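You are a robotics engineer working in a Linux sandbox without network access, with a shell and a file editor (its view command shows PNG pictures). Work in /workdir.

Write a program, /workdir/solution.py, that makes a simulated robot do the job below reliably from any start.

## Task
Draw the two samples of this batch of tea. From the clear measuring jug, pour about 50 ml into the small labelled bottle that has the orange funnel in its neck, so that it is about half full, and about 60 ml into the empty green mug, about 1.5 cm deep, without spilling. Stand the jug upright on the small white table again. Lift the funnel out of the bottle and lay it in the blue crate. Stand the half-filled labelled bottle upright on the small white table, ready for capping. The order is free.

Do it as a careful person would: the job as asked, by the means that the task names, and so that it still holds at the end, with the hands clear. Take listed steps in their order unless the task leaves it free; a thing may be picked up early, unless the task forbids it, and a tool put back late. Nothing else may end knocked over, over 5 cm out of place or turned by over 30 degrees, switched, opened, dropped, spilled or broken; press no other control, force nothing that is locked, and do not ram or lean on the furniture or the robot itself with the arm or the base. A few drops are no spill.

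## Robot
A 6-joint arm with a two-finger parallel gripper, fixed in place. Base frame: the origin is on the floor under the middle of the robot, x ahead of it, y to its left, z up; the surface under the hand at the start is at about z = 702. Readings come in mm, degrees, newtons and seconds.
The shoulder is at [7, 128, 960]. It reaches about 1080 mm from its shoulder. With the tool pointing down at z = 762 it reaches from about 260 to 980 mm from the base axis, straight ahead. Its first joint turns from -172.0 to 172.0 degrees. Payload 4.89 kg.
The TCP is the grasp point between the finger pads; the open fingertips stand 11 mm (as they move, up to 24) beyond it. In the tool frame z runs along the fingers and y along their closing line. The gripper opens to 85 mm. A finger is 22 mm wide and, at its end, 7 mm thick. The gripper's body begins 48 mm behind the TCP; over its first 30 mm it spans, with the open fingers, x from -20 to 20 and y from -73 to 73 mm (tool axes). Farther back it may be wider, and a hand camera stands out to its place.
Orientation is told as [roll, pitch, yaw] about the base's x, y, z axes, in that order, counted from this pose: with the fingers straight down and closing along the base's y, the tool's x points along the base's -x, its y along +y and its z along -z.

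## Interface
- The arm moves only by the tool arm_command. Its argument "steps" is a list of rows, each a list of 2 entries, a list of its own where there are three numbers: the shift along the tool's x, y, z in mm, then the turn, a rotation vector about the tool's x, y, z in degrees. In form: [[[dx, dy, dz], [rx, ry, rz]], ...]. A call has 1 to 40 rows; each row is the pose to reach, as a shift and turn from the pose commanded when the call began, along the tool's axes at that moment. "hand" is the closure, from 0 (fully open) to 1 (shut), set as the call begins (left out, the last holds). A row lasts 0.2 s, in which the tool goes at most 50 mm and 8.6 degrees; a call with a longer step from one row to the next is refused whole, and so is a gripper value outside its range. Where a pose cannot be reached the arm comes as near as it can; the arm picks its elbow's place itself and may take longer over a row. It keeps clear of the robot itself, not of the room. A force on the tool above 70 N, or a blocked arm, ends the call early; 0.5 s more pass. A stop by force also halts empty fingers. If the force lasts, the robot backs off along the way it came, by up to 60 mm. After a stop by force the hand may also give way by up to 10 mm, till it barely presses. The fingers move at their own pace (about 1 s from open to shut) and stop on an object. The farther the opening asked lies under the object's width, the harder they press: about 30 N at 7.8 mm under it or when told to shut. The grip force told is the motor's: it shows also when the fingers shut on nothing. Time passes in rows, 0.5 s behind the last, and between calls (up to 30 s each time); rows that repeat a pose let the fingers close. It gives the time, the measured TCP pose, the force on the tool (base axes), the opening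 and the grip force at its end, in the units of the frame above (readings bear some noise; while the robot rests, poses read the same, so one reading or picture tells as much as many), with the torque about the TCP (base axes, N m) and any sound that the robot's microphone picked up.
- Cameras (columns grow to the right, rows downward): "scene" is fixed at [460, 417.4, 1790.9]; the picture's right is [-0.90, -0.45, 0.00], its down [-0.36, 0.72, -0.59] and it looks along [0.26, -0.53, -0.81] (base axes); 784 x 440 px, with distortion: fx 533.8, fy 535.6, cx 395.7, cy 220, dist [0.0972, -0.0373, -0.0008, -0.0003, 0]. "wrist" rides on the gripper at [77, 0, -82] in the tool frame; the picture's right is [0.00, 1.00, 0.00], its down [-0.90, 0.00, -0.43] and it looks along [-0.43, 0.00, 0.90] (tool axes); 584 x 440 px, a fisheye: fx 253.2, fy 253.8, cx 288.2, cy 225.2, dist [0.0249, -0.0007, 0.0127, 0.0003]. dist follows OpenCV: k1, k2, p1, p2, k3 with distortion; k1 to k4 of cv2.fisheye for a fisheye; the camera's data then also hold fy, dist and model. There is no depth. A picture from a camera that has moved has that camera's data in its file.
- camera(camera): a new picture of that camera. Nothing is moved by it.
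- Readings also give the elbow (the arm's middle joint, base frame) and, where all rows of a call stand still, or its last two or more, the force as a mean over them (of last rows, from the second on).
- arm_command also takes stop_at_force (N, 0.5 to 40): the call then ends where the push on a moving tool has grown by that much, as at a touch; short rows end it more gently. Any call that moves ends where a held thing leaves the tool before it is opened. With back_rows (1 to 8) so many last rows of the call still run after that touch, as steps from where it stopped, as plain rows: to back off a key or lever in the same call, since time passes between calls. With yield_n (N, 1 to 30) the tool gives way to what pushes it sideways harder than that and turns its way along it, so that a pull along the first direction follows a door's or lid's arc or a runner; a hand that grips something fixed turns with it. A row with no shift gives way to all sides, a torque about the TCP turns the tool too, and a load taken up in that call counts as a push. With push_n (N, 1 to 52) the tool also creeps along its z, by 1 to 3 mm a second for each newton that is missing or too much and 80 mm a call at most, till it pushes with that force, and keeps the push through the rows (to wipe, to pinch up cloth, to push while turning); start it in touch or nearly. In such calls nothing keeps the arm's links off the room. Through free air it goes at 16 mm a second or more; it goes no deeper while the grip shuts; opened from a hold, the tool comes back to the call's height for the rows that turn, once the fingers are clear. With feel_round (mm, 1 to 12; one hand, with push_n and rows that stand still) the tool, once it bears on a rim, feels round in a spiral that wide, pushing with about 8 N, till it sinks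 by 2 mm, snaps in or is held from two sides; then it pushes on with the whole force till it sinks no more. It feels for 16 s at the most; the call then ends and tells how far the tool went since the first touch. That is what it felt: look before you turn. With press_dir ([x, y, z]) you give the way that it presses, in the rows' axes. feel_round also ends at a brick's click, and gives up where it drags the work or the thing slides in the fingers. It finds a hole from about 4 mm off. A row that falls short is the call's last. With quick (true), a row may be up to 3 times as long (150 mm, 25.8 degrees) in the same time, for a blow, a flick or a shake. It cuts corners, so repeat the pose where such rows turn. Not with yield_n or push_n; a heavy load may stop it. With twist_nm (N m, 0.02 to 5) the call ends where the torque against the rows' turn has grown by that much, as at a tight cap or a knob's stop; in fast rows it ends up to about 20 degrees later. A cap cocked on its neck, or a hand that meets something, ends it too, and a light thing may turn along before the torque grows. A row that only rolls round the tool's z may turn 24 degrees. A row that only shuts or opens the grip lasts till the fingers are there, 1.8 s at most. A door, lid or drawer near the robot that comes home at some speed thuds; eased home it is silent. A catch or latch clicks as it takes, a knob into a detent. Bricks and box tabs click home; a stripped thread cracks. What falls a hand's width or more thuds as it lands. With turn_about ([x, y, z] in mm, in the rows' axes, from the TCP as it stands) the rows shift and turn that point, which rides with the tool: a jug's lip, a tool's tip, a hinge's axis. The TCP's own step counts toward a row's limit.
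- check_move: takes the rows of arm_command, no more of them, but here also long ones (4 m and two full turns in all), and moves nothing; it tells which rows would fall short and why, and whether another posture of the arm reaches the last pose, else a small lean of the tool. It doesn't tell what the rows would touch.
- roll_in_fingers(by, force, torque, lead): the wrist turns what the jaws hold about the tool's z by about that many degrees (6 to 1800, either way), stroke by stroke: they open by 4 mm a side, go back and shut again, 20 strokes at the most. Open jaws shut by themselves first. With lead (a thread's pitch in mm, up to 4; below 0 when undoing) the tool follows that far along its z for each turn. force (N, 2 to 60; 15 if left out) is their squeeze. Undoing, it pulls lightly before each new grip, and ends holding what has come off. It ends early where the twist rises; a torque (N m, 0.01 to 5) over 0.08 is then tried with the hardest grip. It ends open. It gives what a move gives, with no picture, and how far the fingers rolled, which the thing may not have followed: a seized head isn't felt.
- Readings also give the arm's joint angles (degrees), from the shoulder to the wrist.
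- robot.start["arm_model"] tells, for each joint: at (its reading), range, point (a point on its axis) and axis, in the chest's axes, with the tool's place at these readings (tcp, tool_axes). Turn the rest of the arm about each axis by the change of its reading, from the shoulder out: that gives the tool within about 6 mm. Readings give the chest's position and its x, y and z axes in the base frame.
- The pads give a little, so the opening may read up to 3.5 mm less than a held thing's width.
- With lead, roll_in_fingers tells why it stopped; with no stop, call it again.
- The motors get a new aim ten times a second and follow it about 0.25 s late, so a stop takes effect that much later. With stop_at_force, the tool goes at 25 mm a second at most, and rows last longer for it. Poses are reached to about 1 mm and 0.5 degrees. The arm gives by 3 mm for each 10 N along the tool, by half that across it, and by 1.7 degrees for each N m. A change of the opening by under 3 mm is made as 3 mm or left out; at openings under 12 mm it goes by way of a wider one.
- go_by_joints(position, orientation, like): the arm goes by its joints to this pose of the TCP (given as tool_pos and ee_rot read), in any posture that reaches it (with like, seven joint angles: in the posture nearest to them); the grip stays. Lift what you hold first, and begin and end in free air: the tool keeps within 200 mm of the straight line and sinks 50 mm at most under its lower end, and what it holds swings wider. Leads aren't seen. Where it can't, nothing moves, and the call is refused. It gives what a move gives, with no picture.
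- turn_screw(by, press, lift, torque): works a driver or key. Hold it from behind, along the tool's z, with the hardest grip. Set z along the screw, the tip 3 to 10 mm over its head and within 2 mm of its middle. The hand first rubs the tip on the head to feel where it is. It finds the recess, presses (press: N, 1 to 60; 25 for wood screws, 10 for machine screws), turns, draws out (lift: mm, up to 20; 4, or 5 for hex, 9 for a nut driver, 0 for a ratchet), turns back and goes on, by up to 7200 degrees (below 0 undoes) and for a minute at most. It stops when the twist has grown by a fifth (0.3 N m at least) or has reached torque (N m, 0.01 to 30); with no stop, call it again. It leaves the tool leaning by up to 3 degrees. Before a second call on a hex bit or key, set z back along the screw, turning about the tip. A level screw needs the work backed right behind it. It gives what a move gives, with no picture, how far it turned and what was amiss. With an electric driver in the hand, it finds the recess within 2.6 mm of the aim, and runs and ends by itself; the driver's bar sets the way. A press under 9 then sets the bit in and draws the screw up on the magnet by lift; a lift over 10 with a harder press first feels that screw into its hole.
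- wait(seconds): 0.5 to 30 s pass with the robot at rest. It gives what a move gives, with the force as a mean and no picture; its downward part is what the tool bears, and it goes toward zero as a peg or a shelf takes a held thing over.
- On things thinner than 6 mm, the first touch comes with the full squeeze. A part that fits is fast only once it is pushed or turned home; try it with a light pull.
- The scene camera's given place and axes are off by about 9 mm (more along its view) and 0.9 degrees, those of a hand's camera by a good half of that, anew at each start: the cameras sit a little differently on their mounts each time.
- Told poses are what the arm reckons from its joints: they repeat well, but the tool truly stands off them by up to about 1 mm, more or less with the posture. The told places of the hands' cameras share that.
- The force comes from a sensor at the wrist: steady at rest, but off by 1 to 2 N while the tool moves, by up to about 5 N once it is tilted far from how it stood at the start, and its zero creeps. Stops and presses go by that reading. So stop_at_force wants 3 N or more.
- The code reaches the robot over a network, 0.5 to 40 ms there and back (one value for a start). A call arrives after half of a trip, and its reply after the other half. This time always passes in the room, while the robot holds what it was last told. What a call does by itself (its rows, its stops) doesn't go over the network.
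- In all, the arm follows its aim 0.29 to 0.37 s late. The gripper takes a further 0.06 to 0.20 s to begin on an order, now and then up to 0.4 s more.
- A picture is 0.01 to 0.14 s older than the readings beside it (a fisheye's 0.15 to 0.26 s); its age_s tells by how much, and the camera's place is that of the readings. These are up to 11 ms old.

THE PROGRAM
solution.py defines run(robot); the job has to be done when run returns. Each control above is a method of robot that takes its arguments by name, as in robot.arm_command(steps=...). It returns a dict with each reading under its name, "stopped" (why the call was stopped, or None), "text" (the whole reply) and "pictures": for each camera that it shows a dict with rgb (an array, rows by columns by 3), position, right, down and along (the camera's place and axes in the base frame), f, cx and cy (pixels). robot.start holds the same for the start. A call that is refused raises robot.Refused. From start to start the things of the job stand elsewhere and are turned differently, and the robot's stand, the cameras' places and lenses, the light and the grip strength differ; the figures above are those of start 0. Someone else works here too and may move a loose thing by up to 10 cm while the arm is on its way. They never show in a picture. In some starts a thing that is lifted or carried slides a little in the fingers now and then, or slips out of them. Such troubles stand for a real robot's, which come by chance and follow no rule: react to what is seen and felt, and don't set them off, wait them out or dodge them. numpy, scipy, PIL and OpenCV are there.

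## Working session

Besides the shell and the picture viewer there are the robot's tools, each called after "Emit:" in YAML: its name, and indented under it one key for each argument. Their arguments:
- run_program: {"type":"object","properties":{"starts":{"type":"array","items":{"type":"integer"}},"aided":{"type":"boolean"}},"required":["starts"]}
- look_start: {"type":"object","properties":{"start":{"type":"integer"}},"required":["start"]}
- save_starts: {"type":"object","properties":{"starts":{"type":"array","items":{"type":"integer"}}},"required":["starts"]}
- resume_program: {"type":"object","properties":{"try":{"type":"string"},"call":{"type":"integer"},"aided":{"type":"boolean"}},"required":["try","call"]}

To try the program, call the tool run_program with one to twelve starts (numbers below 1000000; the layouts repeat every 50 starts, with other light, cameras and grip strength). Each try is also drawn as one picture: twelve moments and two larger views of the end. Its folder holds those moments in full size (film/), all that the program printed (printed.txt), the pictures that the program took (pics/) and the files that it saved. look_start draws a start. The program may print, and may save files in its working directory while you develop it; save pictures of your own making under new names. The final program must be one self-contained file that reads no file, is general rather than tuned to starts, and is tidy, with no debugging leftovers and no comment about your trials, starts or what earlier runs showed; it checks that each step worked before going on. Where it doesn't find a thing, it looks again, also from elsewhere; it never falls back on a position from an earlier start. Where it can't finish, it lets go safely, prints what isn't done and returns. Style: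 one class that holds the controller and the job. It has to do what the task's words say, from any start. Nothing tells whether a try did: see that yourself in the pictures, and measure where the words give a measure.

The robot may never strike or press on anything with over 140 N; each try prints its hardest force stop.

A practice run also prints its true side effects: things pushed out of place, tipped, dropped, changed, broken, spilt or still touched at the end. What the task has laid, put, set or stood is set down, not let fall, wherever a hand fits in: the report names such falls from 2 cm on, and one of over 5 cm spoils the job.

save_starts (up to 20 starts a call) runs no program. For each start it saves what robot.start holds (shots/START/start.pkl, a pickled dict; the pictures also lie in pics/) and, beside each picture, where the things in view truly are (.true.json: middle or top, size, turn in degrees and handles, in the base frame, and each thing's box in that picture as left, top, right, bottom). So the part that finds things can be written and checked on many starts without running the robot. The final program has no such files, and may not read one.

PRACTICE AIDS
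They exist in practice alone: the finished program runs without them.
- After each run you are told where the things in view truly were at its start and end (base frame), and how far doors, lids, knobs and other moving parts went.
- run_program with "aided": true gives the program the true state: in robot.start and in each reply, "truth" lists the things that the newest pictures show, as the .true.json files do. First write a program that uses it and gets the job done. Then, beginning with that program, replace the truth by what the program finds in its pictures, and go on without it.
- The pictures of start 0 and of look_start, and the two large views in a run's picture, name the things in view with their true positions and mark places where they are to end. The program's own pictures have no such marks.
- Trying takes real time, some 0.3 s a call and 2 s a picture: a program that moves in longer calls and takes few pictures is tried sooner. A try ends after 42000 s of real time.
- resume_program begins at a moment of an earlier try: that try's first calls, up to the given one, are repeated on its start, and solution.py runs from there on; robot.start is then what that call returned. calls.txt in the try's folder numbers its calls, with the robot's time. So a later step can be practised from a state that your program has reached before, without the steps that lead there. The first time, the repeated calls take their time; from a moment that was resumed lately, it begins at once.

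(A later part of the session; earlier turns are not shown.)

```bash
cd /workdir
cut -c1-170 runs/019_start24/log.txt; echo; cut -c1-150 runs/019_start26/log.txt | head -4; for s in 16 19 21 23; do echo == $s; sed -n '/DROP/,/down funnel/p' runs/019_start$s/log.txt | grep "loose\|take\|down" | cut -c1-70 | paste -s; done
```

```text
13.7 survey [-2.4  3.6 -3.   0.4  0.4 -0.5] 702.0 [631.8  67.3] [573.1 -49.9] [ 405. -270.] 117.0
19.7 FAKE [720.8 101.1 797. ] [491.7 -80.1 853. ] [ 448.5 -231.7  787. ]
25.5 jug [921.8 133.6 949. ] 9.8
36.0 take jug 22.3 23.5
43.1   held [-1.8  0.5  6.3] [-0.  -0.9 -0. ] 373.7
52.7 sight mug 369.3 [632.4  63. ] [491.7 -80.1]
61.8   held [-4.1  0.3 13.2] [ 1.5 -9.7 -0. ] 361.5
61.8   rim mug [0. 0.] 0
65.4 pour mug False head 87.9 amount 62.0 lag 0.0
70.4 sight mug 369.8 [633.2  65.2] [491.7 -80.1]
80.2   held [ 1.   0.6 -5.6] [-0.7  4.2  0. ] 352.1
80.2   rim mug [-1.6  1.9] 84
89.1 pour mug True head 18.2 amount 62.4 lag 0.0
95.8   held [ 1.1 -0.9 -5.4] [-0.3  4.  -0. ] 304.2
95.8 sight mug 304.2 [633.1  64.9] [491.7 -80.1]
118.9   held [ 0.8  0.4 -4.9] [-0.2  3.9 -0. ] 303.3
159.1   held [ 1.5  0.9 -7.1] [-0.2  4.8 -0. ] 304.9
191.4 down jug [859.4 122.5] 6.0 w 22.3
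239.5 recover [ 479.1  199.5 1103.8] 85.1 None
255.6 jug [925.6 133.7 949. ] 9.9
265.9 take jug 22.3 23.4
273.2   held None
279.5   held None
283.7   held None
289.4   held None
293.6   held None
300.8   held None
306.9   held None
315.7   held None
325.5   held None
331.6   held None
338.4   held None
347.2   held None
351.0   off [-2.6 -0.4 15.3] 0.7 None ['move', 'put_jug_back', 'g']
352.1 recover [ 860.4  122.3 1087.3] 22.8 None
353.0   off [  2.5   0.5 -11.1] 0.4 None ['_rc2', 'attempt', 'run']
361.9   held None
366.1   held None
372.0   held None
376.2   held None
383.3   held None
389.5   held None
398.2   held None
408.0   held None
414.2   held None
421.0   held None
429.9   held None
434.8 down jug [860.7 121.2] 25.0 w 22.8
453.9 recover [ 820.1 -196.1 1182.5] 85.1 None
471.9 recover [ 819.7 -195.5 1182.8] 85.1 None

19.4 survey [ 1.7 -0.6  2.6  0.1  0.4  0.3] 702.0 [770.1  61.2] [619.8  -0.7] [ 470. -390.] 72.0
24.7 FAKE [686.2 115.5 797. ] [716.3  25.5 853. ] [ 458.  -432.5  787. ]
30.8 jug [972.  183.2 949. ] 9.8
41.2 take jug 22.4 28.9
== 16
164.1   loose [758.6 163.1] 50.0	170.4   loose [765.4 170.4] None	172.4   loose [766.3 170.9] None	183.0 take funnel 15.1 31.8	203.8 down funnel [ 642.2 -325.5] 0.2 w 15.1
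== 19
162.6   loose [669.5  22.9] -169.2	167.6   loose [674.6  21. ] -174.4	169.5   loose [674.4  21.6] -174.5	181.8 take funnel 14.4 24.1	202.5 down funnel [ 332.  -390.2] 0.9 w 14.4
== 21
165.2   loose [714.5  85.9] -118.8	169.9   loose [715.9  87.9] -117.7	171.8   loose [715.9  88.1] -118.2	184.9 take funnel 14.4 36.9	205.8 down funnel [ 442.  -345.4] 0.8 w 14.4
== 23
159.9   loose [634.4 -41.1] -85.3	164.9   loose [632.2 -38.9] -80.1	166.7   loose [632.4 -39.1] -80.6	175.8 take funnel 14.8 22.3	193.7 down funnel [ 423.8 -348.7] 1.0 w 14.8
```

View /workdir/runs/019_start24/film.png

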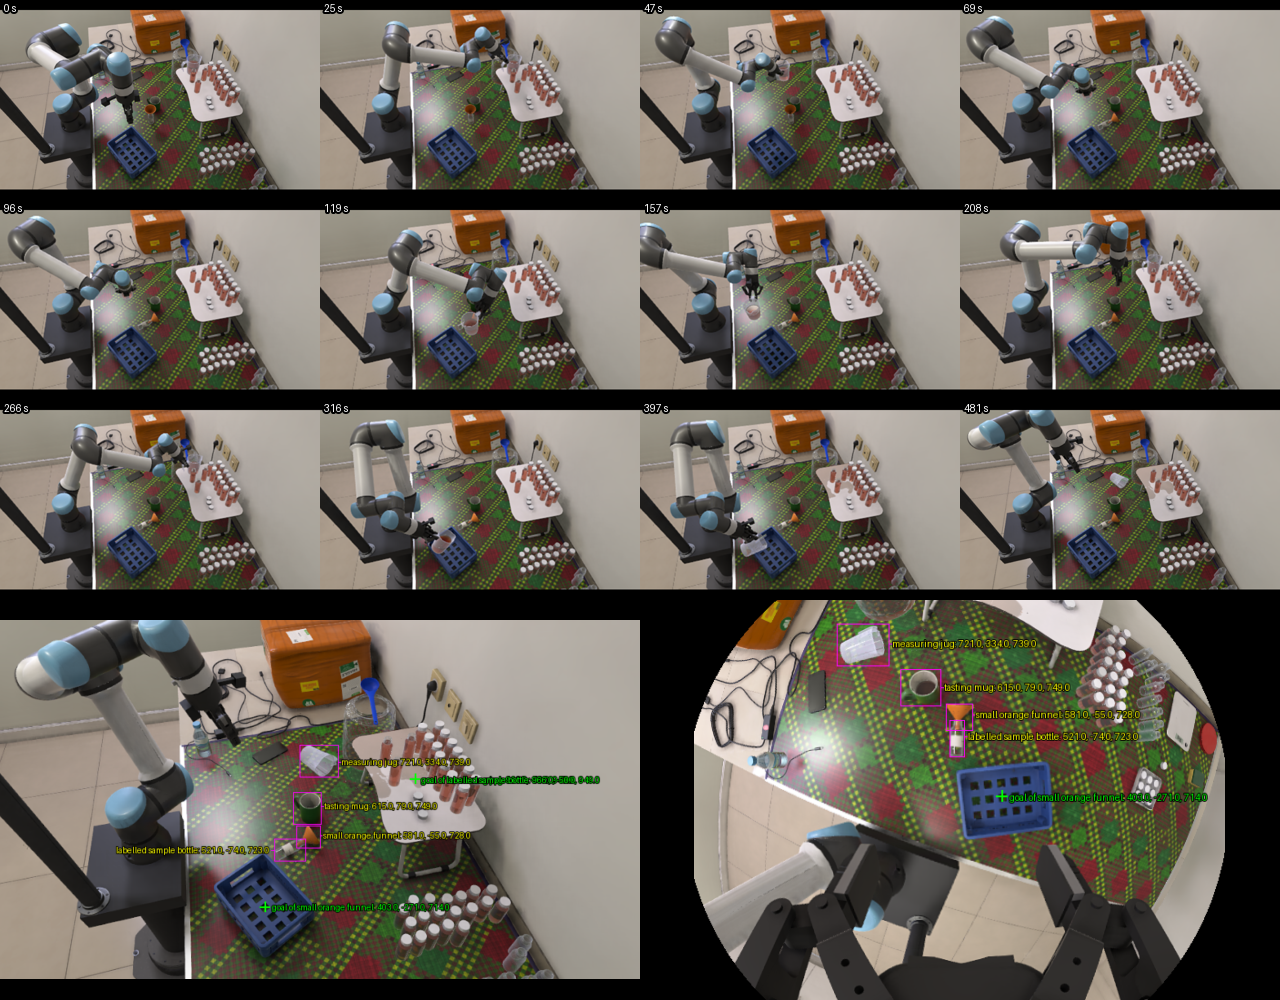

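```bash
cd /workdir && wc -l src/*.py && cat src/a_head.py
```

```text
  373 src/a_head.py
  209 src/b_find.py
  694 src/c_job.py
 1276 total
"""Draws two samples of tea from a measuring jug, clears the funnel away and stands the bottle ready for capping.

Lengths are in mm, angles in degrees, volumes in ml. A pose is a pair (position, axes) in the base frame.
"""
import re
from types import SimpleNamespace

import cv2
import numpy as np
from scipy.ndimage import map_coordinates
from scipy.optimize import least_squares
from scipy.spatial.transform import Rotation

UP = np.array([0.0, 0.0, 1.0])
TOOL_DOWN = np.diag([-1.0, 1.0, -1.0])
CAMERA = np.array([77.0, 0.0, -82.0])                  # the wrist camera in the tool frame
FIRST_JOINT, WRIST_OFFSET = np.array([60.0, 0.0, 0.0]), 133.0

# Sizes of the things; heights count from a thing's own foot, profiles are (radius, height).
BENCH_Z = 702.0
TABLE_HEIGHT = 247.0                                   # the small white table
JUG_HEIGHT, JUG_RIM, JUG_LIP = 120.0, 49.0, 56.0
JUG_BORE, JUG_TAPER, JUG_FLOOR = 37.0, 0.078, 2.0
JUG_FRONT = np.array([(56, 120), (46.5, 95), (38.5, 0), (-38.5, 0)], float)
JUG_HANDLE = np.array([(57, 111), (63, 111), (69, 111), (75, 110), (80, 107), (83, 104), (85, 101), (87, 97),
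                       (88, 93), (88, 89)], float)
MUG_PROFILE = np.array([(39, 95), (62, 85), (71, 77), (77, 62)], float)
FUNNEL_PROFILE = np.array([(39.5, 151)], float)        # as it sits in the bottle
FUNNEL_RIM, FUNNEL_LENGTH, FUNNEL_LYING = 37.5, 74.0, 66.0
BOTTLE_PROFILE = np.array([(19.5, 2), (19.5, 21), (19.5, 40), (19.5, 59), (19.5, 80), (11.5, 108)])
CRATE_HEIGHT, CRATE_FLOOR, CRATE_WALL, CRATE_HALF = 85.0, 12.0, 19.0, np.array([135.0, 100.0])


# ---------------------------------------------------------------- geometry

def turn(vector):
    return Rotation.from_rotvec(np.asarray(vector, float), degrees=True).as_matrix()


def turn_between(a, b):
    """Rotation vector, in the axes a, that takes a to b."""
    return Rotation.from_matrix(a.T @ b).as_rotvec(degrees=True)


def way(heading):
    a = np.radians(heading)
    return np.stack([np.cos(a), np.sin(a), np.zeros_like(a)], -1)


def bearing(vector):
    return float(np.degrees(np.arctan2(vector[1], vector[0])))


def wrap(angle):
    return (angle + 180.0) % 360.0 - 180.0


def at_height(point, z):
    return np.array([point[0], point[1], z], float)


def apart(a, b):
    return float(np.hypot(a[0] - b[0], a[1] - b[1]))


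def circle(radius, first=0.0, last=360.0, count=72):
    return radius * way(np.linspace(first, last, count, endpoint=False))


def tool_axes(heading, lean):
    """Tool with its camera side toward the heading and its fingers leaning that way from straight down."""
    return turn([0, 0, heading]) @ turn([0, -lean, 0]) @ np.diag([1.0, -1.0, -1.0])


def jug_axes(heading, tilt=0.0):
    """Jug with its spout (its x) toward the heading, tipped forward."""
    return turn([0, 0, heading]) @ turn([0, tilt, 0])


def camera_pose(position, heading, lean):
    """The tool's pose that puts the wrist camera there."""
    axes = tool_axes(heading, lean)
    return np.asarray(position, float) - axes @ CAMERA, axes


def drawn_back(pose, distance):
    return pose[0] - pose[1][:, 2] * distance, pose[1]


def raised(pose, height):
    return pose[0] + UP * height, pose[1]


def arm_heading(position):
    """Heading of the arm's plane at this place. The last joint cannot turn the camera side through it."""
    return bearing(position - FIRST_JOINT) - np.degrees(np.arcsin(min(WRIST_OFFSET / apart(position, FIRST_JOINT), 1)))


def tool_heading(pose):
    """Heading of the tool's camera side, counted so that a turn between two such headings suits the last joint."""
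    dead = arm_heading(pose[0])
    return dead + (bearing(pose[1][:, 1]) + 90 - dead) % 360


def between(start, goal, shares):
    """Poses on the straight way from start to goal."""
    first, last = tool_heading(start), tool_heading(goal)
    rest = turn([0, 0, -first]) @ start[1]
    bend = turn_between(rest, turn([0, 0, -last]) @ goal[1])
    return [(start[0] + (goal[0] - start[0]) * s, turn([0, 0, first + (last - first) * s]) @ rest @ turn(bend * s))
            for s in shares]


def eased(rows):
    """Shares of a move that starts and ends gently and whose longest step is 1 / rows."""
    count = int(np.ceil(rows))
    slope = min(count, 4)
    steps = np.convolve(np.ones(count), np.ones(slope))
    return np.cumsum(steps) / steps.sum()


def line(start, goal, speed, spin):
    """The rows of an eased, straight move whose steps keep to that shift and turn."""
    quarters = between(start, goal, np.linspace(0, 1, 5))
    angle = sum(np.linalg.norm(turn_between(a[1], b[1])) for a, b in zip(quarters, quarters[1:]))
    return between(start, goal, eased(max(np.linalg.norm(goal[0] - start[0]) / speed, angle / spin, 1)))


def closure(opening):
    return float(np.clip(1 - opening / 85.0, 0, 1))


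def level_volume(depth):
    def cube(z):
        return (JUG_BORE + JUG_TAPER * z) ** 3
    return np.pi * (cube(depth) - cube(JUG_FLOOR)) / (3 * JUG_TAPER) / 1000


def brim_tilt(volume):
    """Tilt at which that much tea just reaches the lip."""
    tilts = np.arange(5.0, 89.0, 0.5)
    z = np.arange(JUG_FLOOR + 0.25, JUG_HEIGHT, 0.5)
    r = JUG_BORE + JUG_TAPER * z
    c = np.clip(((z - JUG_HEIGHT) / np.tan(np.radians(tilts))[:, None] + JUG_LIP - 1) / r, -1, 1)
    held = (r * r * (np.arccos(c) - c * np.sqrt(1 - c * c))).sum(1) * 0.5 / 1000
    return float(np.interp(-volume, -held, tilts))


def pour_tilt(volume, amount):
    """Tilt at which a brisk pour gives that amount: 7.1 ml a degree past the brim, later from a full jug."""
    return brim_tilt(volume) + 1.0 + amount / 7.1 + max(volume - 300, 0) / 75


def lip_height(profile, tilt, back, margin=4.0):
    """Lowest height of the lip, so far back from a vessel's middle, at which the tipped jug clears that vessel."""
    outline = np.vstack([np.linspace(a, b, 40) for a, b in zip(JUG_FRONT, JUG_FRONT[1:])]) - JUG_FRONT[0]
    x, _, z = (np.insert(outline, 1, 0, axis=1) @ jug_axes(0, tilt).T).T
    top = np.interp(back - x - margin, *profile.T, right=0.0)
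    return float((top + margin - z).max())


# ---------------------------------------------------------------- pictures

def make_view(picture, mount, opening=85.0):
    """A fisheye picture with its camera. mount corrects the told camera place; clear masks the lens's edge and hand."""
    u, _, v = np.linalg.svd(np.column_stack([picture["right"], picture["down"], picture["along"]]))
    axes = u @ v
    row, column = np.ogrid[:picture["rgb"].shape[0], :picture["rgb"].shape[1]]
    across, down = np.abs(column - picture["cx"]), row - picture["cy"]
    finger = across - 2.0 * opening / 2
    hand = ((down > 25) & (finger > -22) & (finger < 55)) | ((down > 72) & (finger > -22)) | (down > 145)
    return SimpleNamespace(
        rgb=picture["rgb"], origin=np.asarray(picture["position"], float) + axes @ mount[:3],
        axes=axes @ turn(mount[3:6]), focal=np.array([picture["f"], picture["fy"]]),
        middle=np.array([picture["cx"], picture["cy"]]), dist=np.asarray(picture["dist"], float)[:4],
        clear=((np.hypot(across, down) < 275) & (row > 2) & ~hand).astype(np.uint8))


def project(view, points):
    q = (np.asarray(points, float) - view.origin) @ view.axes
    r = np.hypot(q[..., 0], q[..., 1]) + 1e-9
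    t = np.arctan2(r, q[..., 2])
    k, s = view.dist, np.minimum(t, 1.3) ** 2
    t = t * (1 + s * (k[0] + s * (k[1] + s * (k[2] + s * k[3]))))
    return q[..., :2] * (t / r)[..., None] * view.focal + view.middle


def onto_height(view, pixels, z):
    """Where the rays through these pixels meet a level plane."""
    flat = (np.asarray(pixels, float).reshape(-1, 1, 2) - view.middle) / view.focal
    flat = cv2.fisheye.undistortPoints(flat, np.eye(3), view.dist).reshape(-1, 2)
    rays = np.column_stack([flat, np.ones(len(flat))]) @ view.axes.T
    return view.origin + rays * ((z - view.origin[2]) / rays[:, 2])[:, None]


def in_sight(view, pixels):
    return map_coordinates(view.clear, [pixels[..., 1], pixels[..., 0]], order=0) > 0


def hide(view, points):
    """Masks what lies behind the convex body with these corners."""
    cv2.fillConvexPoly(view.clear, cv2.convexHull(project(view, points).round().astype(np.int32)), 0)


def plan_view(view, image, z, centre, half, step):
    """The image laid flat on a level plane: flat[row, column] shows grid[row, column] where seen[row, column]."""
    xs, ys = (np.arange(c - h, c + h, step) for c, h in zip(centre[:2], np.broadcast_to(half, 2)))
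    grid = np.stack([*np.meshgrid(xs, ys), np.full((len(ys), len(xs)), z)], -1)
    pixels = project(view, grid).astype(np.float32)
    return cv2.remap(image, pixels[..., 0], pixels[..., 1], cv2.INTER_LINEAR), grid, in_sight(view, pixels)


def smooth(image, sigma=0.8):
    return cv2.GaussianBlur(image.astype(np.float32), (0, 0), sigma)


def sample(image, pixels):
    return map_coordinates(image, [pixels[..., 1], pixels[..., 0]], order=1, mode="nearest")


def ramp(value, low, high):
    return np.clip((value - low) / (high - low), 0, 1)


def colours(view):
    return np.moveaxis(smooth(view.rgb), 2, 0)


def paleness(view):
    return smooth(view.rgb.min(2), 0.7)


def lightness(view):
    return np.log(paleness(view) + 15)


def whiteness(view):
    low, high = paleness(view), smooth(view.rgb.max(2), 0.7)
    return low / (high + 10) + 0.5 * np.log(low + 15)


def warmth(view):
    r, _, b = colours(view)
    return r - b


def orangeness(view):
    r, g, b = colours(view)
    hue = (g - b) / np.maximum(r - b, 1)
    return ramp((r - b) / (r + 10), 0.35, 0.6) * ramp(hue, 0.08, 0.2) * ramp(-hue, -0.8, -0.62) * ramp(r, 25, 50)


def blueness(view):
    r, g, b = colours(view)
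    return ramp((b - r) / (b + 8), 0.28, 0.42) * ramp((b - g) / (b + 8), 0.12, 0.25)


def redness(view):
    r, g, _ = colours(view)
    return ramp((r - g) / (r + 10), 0.08, 0.3)


def tint(view):
    """The faint blue of clear plastic."""
    r, g, b = colours(view)
    blue = (b - (r + g) / 2) / (b + 20)
    return np.where(blue > 0.25, -0.1, blue).astype(np.float32)


def outward(pixels):
    """Unit normals of a convex curve."""
    along = np.gradient(pixels, axis=0)
    normals = np.column_stack([along[:, 1], -along[:, 0]]) / np.linalg.norm(along, axis=1)[:, None]
    return normals * np.sign(((pixels - pixels.mean(0)) * normals).sum())


def nearest_edges(image, pixels, normals, reach):
    """The steepest fall of the image along each normal: its pixel and its strength."""
    offsets = np.arange(-reach - 1, reach + 1.01, 0.5)
    profile = sample(image, pixels[:, None] + normals[:, None] * offsets[None, :, None])
    fall = profile[:, :-3] - profile[:, 3:]
    i, rows = np.clip(fall.argmax(1), 1, fall.shape[1] - 2), np.arange(len(fall))
    a, b, c = fall[rows, i - 1], fall[rows, i], fall[rows, i + 1]
    shift = offsets[i] + 0.75 + 0.5 * np.clip(0.5 * (a - c) / np.minimum(a - 2 * b + c, -1e-6), -1, 1)
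    return pixels + normals * shift[:, None], b


def fit_curve(view, image, curve, guess, reaches, stiffness=0.0, usable=None):
    """Moves curve(x) onto the edge where the image falls outward. Gives x and the share of the seen curve that fits."""
    x = guess = np.asarray(guess, float)
    share = 0.0
    for reach in reaches:
        pixels = project(view, curve(x))
        normals = outward(pixels)
        edges, strength = nearest_edges(image, pixels, normals, reach)
        seen = in_sight(view, pixels) if usable is None else usable(curve(x))
        if seen.sum() < 12:
            return x, 0.0
        weight = seen * np.sqrt(np.clip(strength / max(np.percentile(strength[seen], 60), 8.0), 0, 1))

        def miss(y):
            return ((project(view, curve(y)) - edges) * normals).sum(1)

        x = least_squares(lambda y: np.r_[miss(y) * weight, (y - guess) * stiffness], x,
                          loss="cauchy", f_scale=max(0.4, reach / 5), max_nfev=15).x
        share = float(((np.abs(miss(x)) < 0.7) & (weight > 0.45))[seen].mean())
    return x, share


def find_discs(view, image, z, radius, centre, half, count=1):
    """Level discs at height z that stand out of the image nearly all round, as (contrast, middle), best first."""
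    step = 3.0
    flat, grid, seen = plan_view(view, image, z, centre, np.add(half, radius + 9), step)
    flat, seen = smooth(flat, 0.6), seen.astype(np.float32)

    def shifted(source, offset):
        move = np.array([[1, 0, -offset[0] / step], [0, 1, -offset[1] / step]])
        return cv2.warpAffine(source, move, source.shape[::-1])

    contrast = [(shifted(flat, d * (radius - 3)) - shifted(flat, d * (radius + 6))) * shifted(seen, d * (radius + 6))
                for d in circle(1.0, count=20)]
    score = np.sort(contrast, axis=0)[6] * 0.75 + np.clip(contrast, -0.5, 0.5).mean(0) * 0.25
    found = []
    for _ in range(count):
        row, column = np.unravel_index(score.argmax(), score.shape)
        found.append((float(score[row, column]), grid[row, column]))
        cv2.circle(score, (int(column), int(row)), int(radius / step), 0, -1)
    return found


def cloth_matches(views, z, slack):
    """Pixels that show the same bit of the cloth's pattern, for each pair of views."""
    step, patch = 2.0, 22
    edge, flats = patch + slack, []
    for view in views:
        flat, grid, seen = plan_view(view, view.rgb, z, (500, -80), (400, 560), step)
        plain = plan_view(view, blueness(view) + orangeness(view), z, (500, -80), (400, 560), step)[0] > 0.7
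        flats.append((smooth(flat, 0.7) - smooth(flat, 8), seen & (smooth(plain, 3) < 0.5)))
    for i, j in zip(*np.triu_indices(len(views), 1)):
        both = cv2.erode((flats[i][1] & flats[j][1]).astype(np.uint8), np.ones((2 * patch, 2 * patch)))
        pairs = []
        for r, c in np.argwhere(both[edge:-edge:24, edge:-edge:24]) * 24 + edge:
            score = cv2.matchTemplate(flats[j][0][r - edge:r + edge + 1, c - edge:c + edge + 1],
                                      flats[i][0][r - patch:r + patch + 1, c - patch:c + patch + 1],
                                      cv2.TM_CCOEFF_NORMED)
            _, best, _, (u, v) = cv2.minMaxLoc(score)
            if best > 0.6 and min(u, v) > 0 and max(u, v) < 2 * slack:
                fine = [0.5 * (a - b) / (a - 2 * best + b - 1e-9)
                        for a, b in (score[v, [u - 1, u + 1]], score[[v - 1, v + 1], u])]
                pairs.append([grid[r, c], grid[r, c] + step * np.r_[np.add(fine, (u, v)) - slack, 0]])
        if pairs:
            yield i, j, project(views[i], np.array(pairs)[:, 0]), project(views[j], np.array(pairs)[:, 1])


def calibrate(pictures):
    """The wrist camera's true mount and the bench's height, from the cloth as several pictures show it."""
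    x = np.zeros(7)
    for slack, scale in ((22, 1.5), (5, 0.6)):
        views = [make_view(p, x) for p in pictures]
        matches = list(cloth_matches(views, BENCH_Z + x[6], slack))
        if sum(len(m[2]) for m in matches) < 40:
            return None
        told = [make_view(p, np.zeros(6)) for p in pictures]

        def miss(y):
            for view, given in zip(views, told):
                view.origin, view.axes = given.origin + given.axes @ y[:3], given.axes @ turn(y[3:6])
            z = BENCH_Z + y[6]
            gaps = [(onto_height(views[i], a, z) - onto_height(views[j], b, z))[:, :2].ravel() for i, j, a, b in matches]
            return np.concatenate(gaps + [y * [0.1, 0.1, 0.1, 0.5, 0.5, 0.5, 10.0]])

        x = least_squares(miss, x, loss="soft_l1", f_scale=scale, x_scale=[5, 5, 5, 0.5, 0.5, 0.5, 1]).x
    return x[:6], BENCH_Z + x[6]
```

```bash
cd /workdir && cat src/b_find.py
```

```text
# ---------------------------------------------------------------- finding things

def fit_rim(view, vessel, guess, reaches=(4, 2)):
    """The middle of a vessel's rim near the guess, and the share of the seen rim that fits."""
    radius = vessel.profile[0, 0]

    def on_outline(points):
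        wall = circle(np.cos(np.radians(vessel.flare))) - UP * np.sin(np.radians(vessel.flare))
        return in_sight(view, project(view, points)) & ((wall * (view.origin - points)).sum(1) < 0)

    def rim(x):
        return at_height(x, guess[2]) + circle(x[2]) @ turn([x[3], x[4], 0]).T

    stiffness = np.array([0.01, 0.01, 0.5, 1 / vessel.rock, 1 / vessel.rock])
    x, share = fit_curve(view, vessel.edge(view), rim, [guess[0], guess[1], radius, 0, 0], reaches, stiffness, on_outline)
    return at_height(x, guess[2]), share if abs(x[2] - radius) < 3.5 else 0.0


def find_rims(view, vessel, bench, centre, half):
    """Likely places of a vessel's rim, as (quality, middle)."""
    radius, height = vessel.profile[0]
    found = []
    for contrast, guess in find_discs(view, vessel.colour(view), bench + height, radius, centre, half, count=3):
        middle, share = fit_rim(view, vessel, guess)
        if contrast > 0.12 and share > 0.5:
            found.append((min(contrast, 0.6) * share, middle))
    return found


def agreed(sightings):
    """The best place that more than one view agrees on."""
    groups = [[s for s in sightings if apart(s[1], middle) < 8] for _, middle in sightings]
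    groups = [g for g in groups if len(g) > 1]
    if not groups:
        return None
    best = max(groups, key=lambda g: sum(quality for quality, _ in g))
    return np.average([middle for _, middle in best], axis=0, weights=[quality for quality, _ in best])


def find_crate(views, bench, centre, half, least):
    """The middle of the blue crate's top and the heading of its long side, if at least that share of it shows."""
    step, border, blue = 5.0, 25.0, 2.0
    for view in views:
        flat, grid, seen = plan_view(view, blueness(view), bench + CRATE_HEIGHT, centre, np.add(half, 200), step)
        blue = np.minimum(blue, np.where(seen, cv2.morphologyEx(flat, cv2.MORPH_CLOSE, np.ones((7, 7))), 2.0))
    evidence = np.where(blue < 2, 2 * blue - 1, 0).astype(np.float32)
    offsets = np.stack(np.meshgrid(*[np.arange(-40, 41) * step] * 2), -1)
    best = (0.0, None, None)
    for heading in np.arange(0.0, 180.0, 3.0):
        outside = (np.abs(offsets @ turn([0, 0, heading])[:2, :2]) - CRATE_HALF).max(-1)
        shape = ((np.abs(outside + border) < border) * 1.0 - (np.abs(outside - border / 2) < border / 2))
        score = cv2.matchTemplate(evidence, shape.astype(np.float32), cv2.TM_CCORR) / np.abs(shape).sum()
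        row, column = np.unravel_index(score.argmax(), score.shape)
        if score[row, column] > best[0]:
            best = (float(score[row, column]), grid[row + 40, column + 40], heading)
    return SimpleNamespace(middle=best[1], heading=best[2]) if best[0] > least else None


def find_table(view, z, centre, half):
    """The bare top of the small white table: its outline, and for each place the room round it."""
    step = 2.0
    flat, grid, seen = plan_view(view, paleness(view), z, centre, half, step)
    tone = np.log(smooth(flat, 1.0) + 10)
    even = np.hypot(*np.gradient(tone)) < 0.022
    bare = seen & even & (tone > np.percentile(tone[seen], 92) - 0.35)
    bare = cv2.morphologyEx(bare.astype(np.uint8), cv2.MORPH_OPEN, np.ones((3, 3)))
    count, labels = cv2.connectedComponents(bare, connectivity=4)
    light = np.bincount(labels.ravel(), (flat.ravel() / flat.max()) ** 6.0, count)
    light[0] = 0
    top = labels == light.argmax()
    if count < 2 or top.sum() * step ** 2 < 15000:
        return None
    room = cv2.distanceTransform(np.pad(top, 1).astype(np.uint8), cv2.DIST_L2, 5)[1:-1, 1:-1] * step
    outline = cv2.convexHull(grid[top][:, :2].astype(np.float32))[:, 0]
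    return SimpleNamespace(outline=outline, front=outline[:, 0].min(), places=grid[top], room=room[top])


def tea_shore(foot, axes, depth, angles):
    """The line where level tea, so deep on the jug's axis, meets the wall."""
    rise = way(angles) @ axes[2]
    z = (depth * axes[2, 2] - JUG_BORE * rise) / (axes[2, 2] + JUG_TAPER * rise)
    return foot + (way(angles) * (JUG_BORE + JUG_TAPER * z)[:, None] + UP * z[:, None]) @ axes.T


def through_mouth(view, points, foot, axes):
    """Which points inside the jug the camera sees through its mouth."""
    eye, inside = (view.origin - foot) @ axes, (points - foot) @ axes
    crossing = eye + (inside - eye) * ((JUG_HEIGHT - eye[2]) / (inside[:, 2] - eye[2]))[:, None]
    return np.hypot(crossing[:, 0], crossing[:, 1]) < JUG_RIM - 4


def find_tea(view, centre, half):
    """The foot of the standing jug, from the round edge of the tea in it. centre lies on the table's top."""
    dark, level = -paleness(view), np.eye(3)
    image = 0.5 * redness(view) - lightness(view)
    best = (0.7, None)
    for depth in (30, 55, 80, 105):
        for _, guess in find_discs(view, image, centre[2] + depth, JUG_BORE + JUG_TAPER * depth, centre, half, count=2):
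            x, share = fit_curve(
                view, dark, lambda x: tea_shore(at_height(x, centre[2]), level, x[2], np.arange(0.0, 360.0, 4.0)),
                [guess[0], guess[1], depth], (8, 4, 2),
                usable=lambda points: in_sight(view, project(view, points))
                & through_mouth(view, points, at_height(points.mean(0), centre[2]), level))
            inner = project(view, at_height(x, centre[2] + x[2]) + circle(0.6 * JUG_BORE))
            red, shallow = np.percentile(sample(redness(view), inner), 30) > 0.2, x[2] < 35 and share > 0.9
            if share > best[0] and 4 < x[2] < JUG_HEIGHT - 5 and (red or shallow):
                best = (share, at_height(x, centre[2]))
    return best[1]


def find_spout(view, foot):
    """The heading of the standing jug's spout, from the strip of the handle opposite it."""
    image, pale, headings = tint(view), paleness(view), np.arange(0.0, 360.0, 0.5)
    strip = foot - way(headings)[:, None] * JUG_HANDLE[:, :1] + UP * JUG_HANDLE[:, 1:]
    around = project(view, strip)
    brightness = sample(pale, around)
    table = np.median(sample(image, around)[brightness >= np.percentile(brightness, 70)])

    def tone(side):
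        return np.maximum(sample(image, project(view, strip + way(headings + 90)[:, None] * side)), table)

    score = np.minimum(tone(9) - tone(15), tone(-9) - tone(-15)).clip(-0.01, 0.02).mean(1)
    off = wrap(headings - headings[score.argmax()])
    if score.max() < max(0.004, 1.3 * score[np.abs(off) > 15].max()):
        return None
    peak = np.maximum(score - 0.6 * score.max(), 0) * (np.abs(off) < 8)
    return headings[score.argmax()] + np.average(off, weights=peak)


def find_held_jug(view, foot, axes):
    """The foot and axes of the jug in the hand, from its rim, and the tea in it (None where that isn't clear)."""
    pale = paleness(view)
    top = foot + axes[:, 2] * JUG_HEIGHT

    def pose(x):
        return top + axes @ x[:3], axes @ turn([x[3], x[4], 0])

    def rim(x):
        middle, tipped = pose(x)
        return middle + circle(JUG_RIM, 32, 328, 120) @ tipped.T

    x, share = fit_curve(view, pale, rim, np.zeros(5), (14, 7, 3, 2), stiffness=0.01,
                         usable=lambda points: np.ones(len(points), bool))
    if share < 0.6:
        return None
    top, axes = pose(x)
    foot, angles = top - axes[:, 2] * JUG_HEIGHT, np.linspace(-140, 140, 100)

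    def step_out(depth):
        pixels = project(view, tea_shore(foot, axes, depth, angles))
        normals = outward(pixels)
        return np.median(sample(pale, pixels + 1.5 * normals) - sample(pale, pixels - 1.5 * normals))

    depth, fits = fit_curve(view, -pale, lambda x: tea_shore(foot, axes, x[0], angles),
                            [max(np.arange(10.0, 110.0, 0.5), key=step_out)], (4, 2),
                            usable=lambda points: through_mouth(view, points, foot, axes))
    return SimpleNamespace(foot=foot, axes=axes, volume=level_volume(depth[0]) if fits > 0.6 else None)


def find_bottle(view, centre, half):
    """The foot of the bare, upright bottle, where its outline stands out of the cloth on all sides."""
    image = lightness(view)
    radii, heights = BOTTLE_PROFILE.T[:, :, None]
    out = circle(1.0, count=24)[:, None]
    for half, step in ((half, 2.5), (3.0, 0.5)):
        feet = plan_view(view, image, centre[2], centre, half, step)[1].reshape(-1, 1, 1, 3)
        inside, wall, outside = (feet + UP * heights + out * (radii + gap) for gap in (-2.5, 1.5, 3.0))
        rays, inside, outside = wall - view.origin, project(view, inside), project(view, outside)
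        outline = np.ones(rays.shape[:-1], bool)
        for radius, height in BOTTLE_PROFILE:
            crossing = view.origin + rays * (centre[2] + height - view.origin[2]) / rays[..., 2:]
            outline &= np.linalg.norm((crossing - feet)[..., :2], axis=-1) > radius
        contrast = np.tanh((sample(image, inside) - sample(image, outside)) / 0.3) * in_sight(view, outside)
        sides = (contrast * outline).reshape(len(feet), 4, -1).sum(2) / outline.reshape(len(feet), 4, -1).sum(2)
        score = (sides.mean(1) + sides.min(1)) / 2
        centre = feet[score.argmax(), 0, 0]
    return centre if score.max() > 0.45 else None


def sample_stands(view, foot):
    """Whether the round surface of the tea shows over that place on the white table, as in a standing bottle."""
    red = redness(view)
    return max(find_discs(view, red, foot[2] + depth, BOTTLE_PROFILE[0, 0] - 2, foot, 9)[0][0]
               for depth in range(30, 80, 10)) > 0.1


def find_loose_funnel(view, floor, centre, half):
    """The funnel on a level floor: the spot under its middle, and its stem's heading (None if that points up)."""
    step = 2.0
    flat, grid, seen = plan_view(view, orangeness(view), floor + 22, centre, half, step)
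    orange = cv2.morphologyEx(((flat > 0.5) & seen).astype(np.uint8), cv2.MORPH_OPEN, np.ones((3, 3)))
    count, labels, stats, _ = cv2.connectedComponentsWithStats(orange)
    if count < 2 or stats[1:, cv2.CC_STAT_AREA].max() * step ** 2 < 1500:
        return None
    points = grid[labels == 1 + stats[1:, cv2.CC_STAT_AREA].argmax()]
    middle = points.mean(0)
    reach = np.linalg.norm(points - middle, axis=1)
    tip = points[reach > reach.max() - 6].mean(0) - middle
    return SimpleNamespace(middle=at_height(middle, floor), heading=bearing(tip) if np.linalg.norm(tip) > 41 else None)


# flare: slope of the wall that has the rim's colour; rock: how far the rim may tilt;
# sample: what the jug gives up for it, with the drops that stay behind; back: the lip's place behind the middle.
MUG = SimpleNamespace(name="mug", profile=MUG_PROFILE, colour=whiteness, edge=paleness, flare=90.0, rock=0.1,
                      sample=62.0, back=15.0)
FUNNEL = SimpleNamespace(name="funnel", profile=FUNNEL_PROFILE, colour=orangeness, edge=warmth, flare=30.0, rock=8.0,
                         sample=52.0, back=12.0)
```

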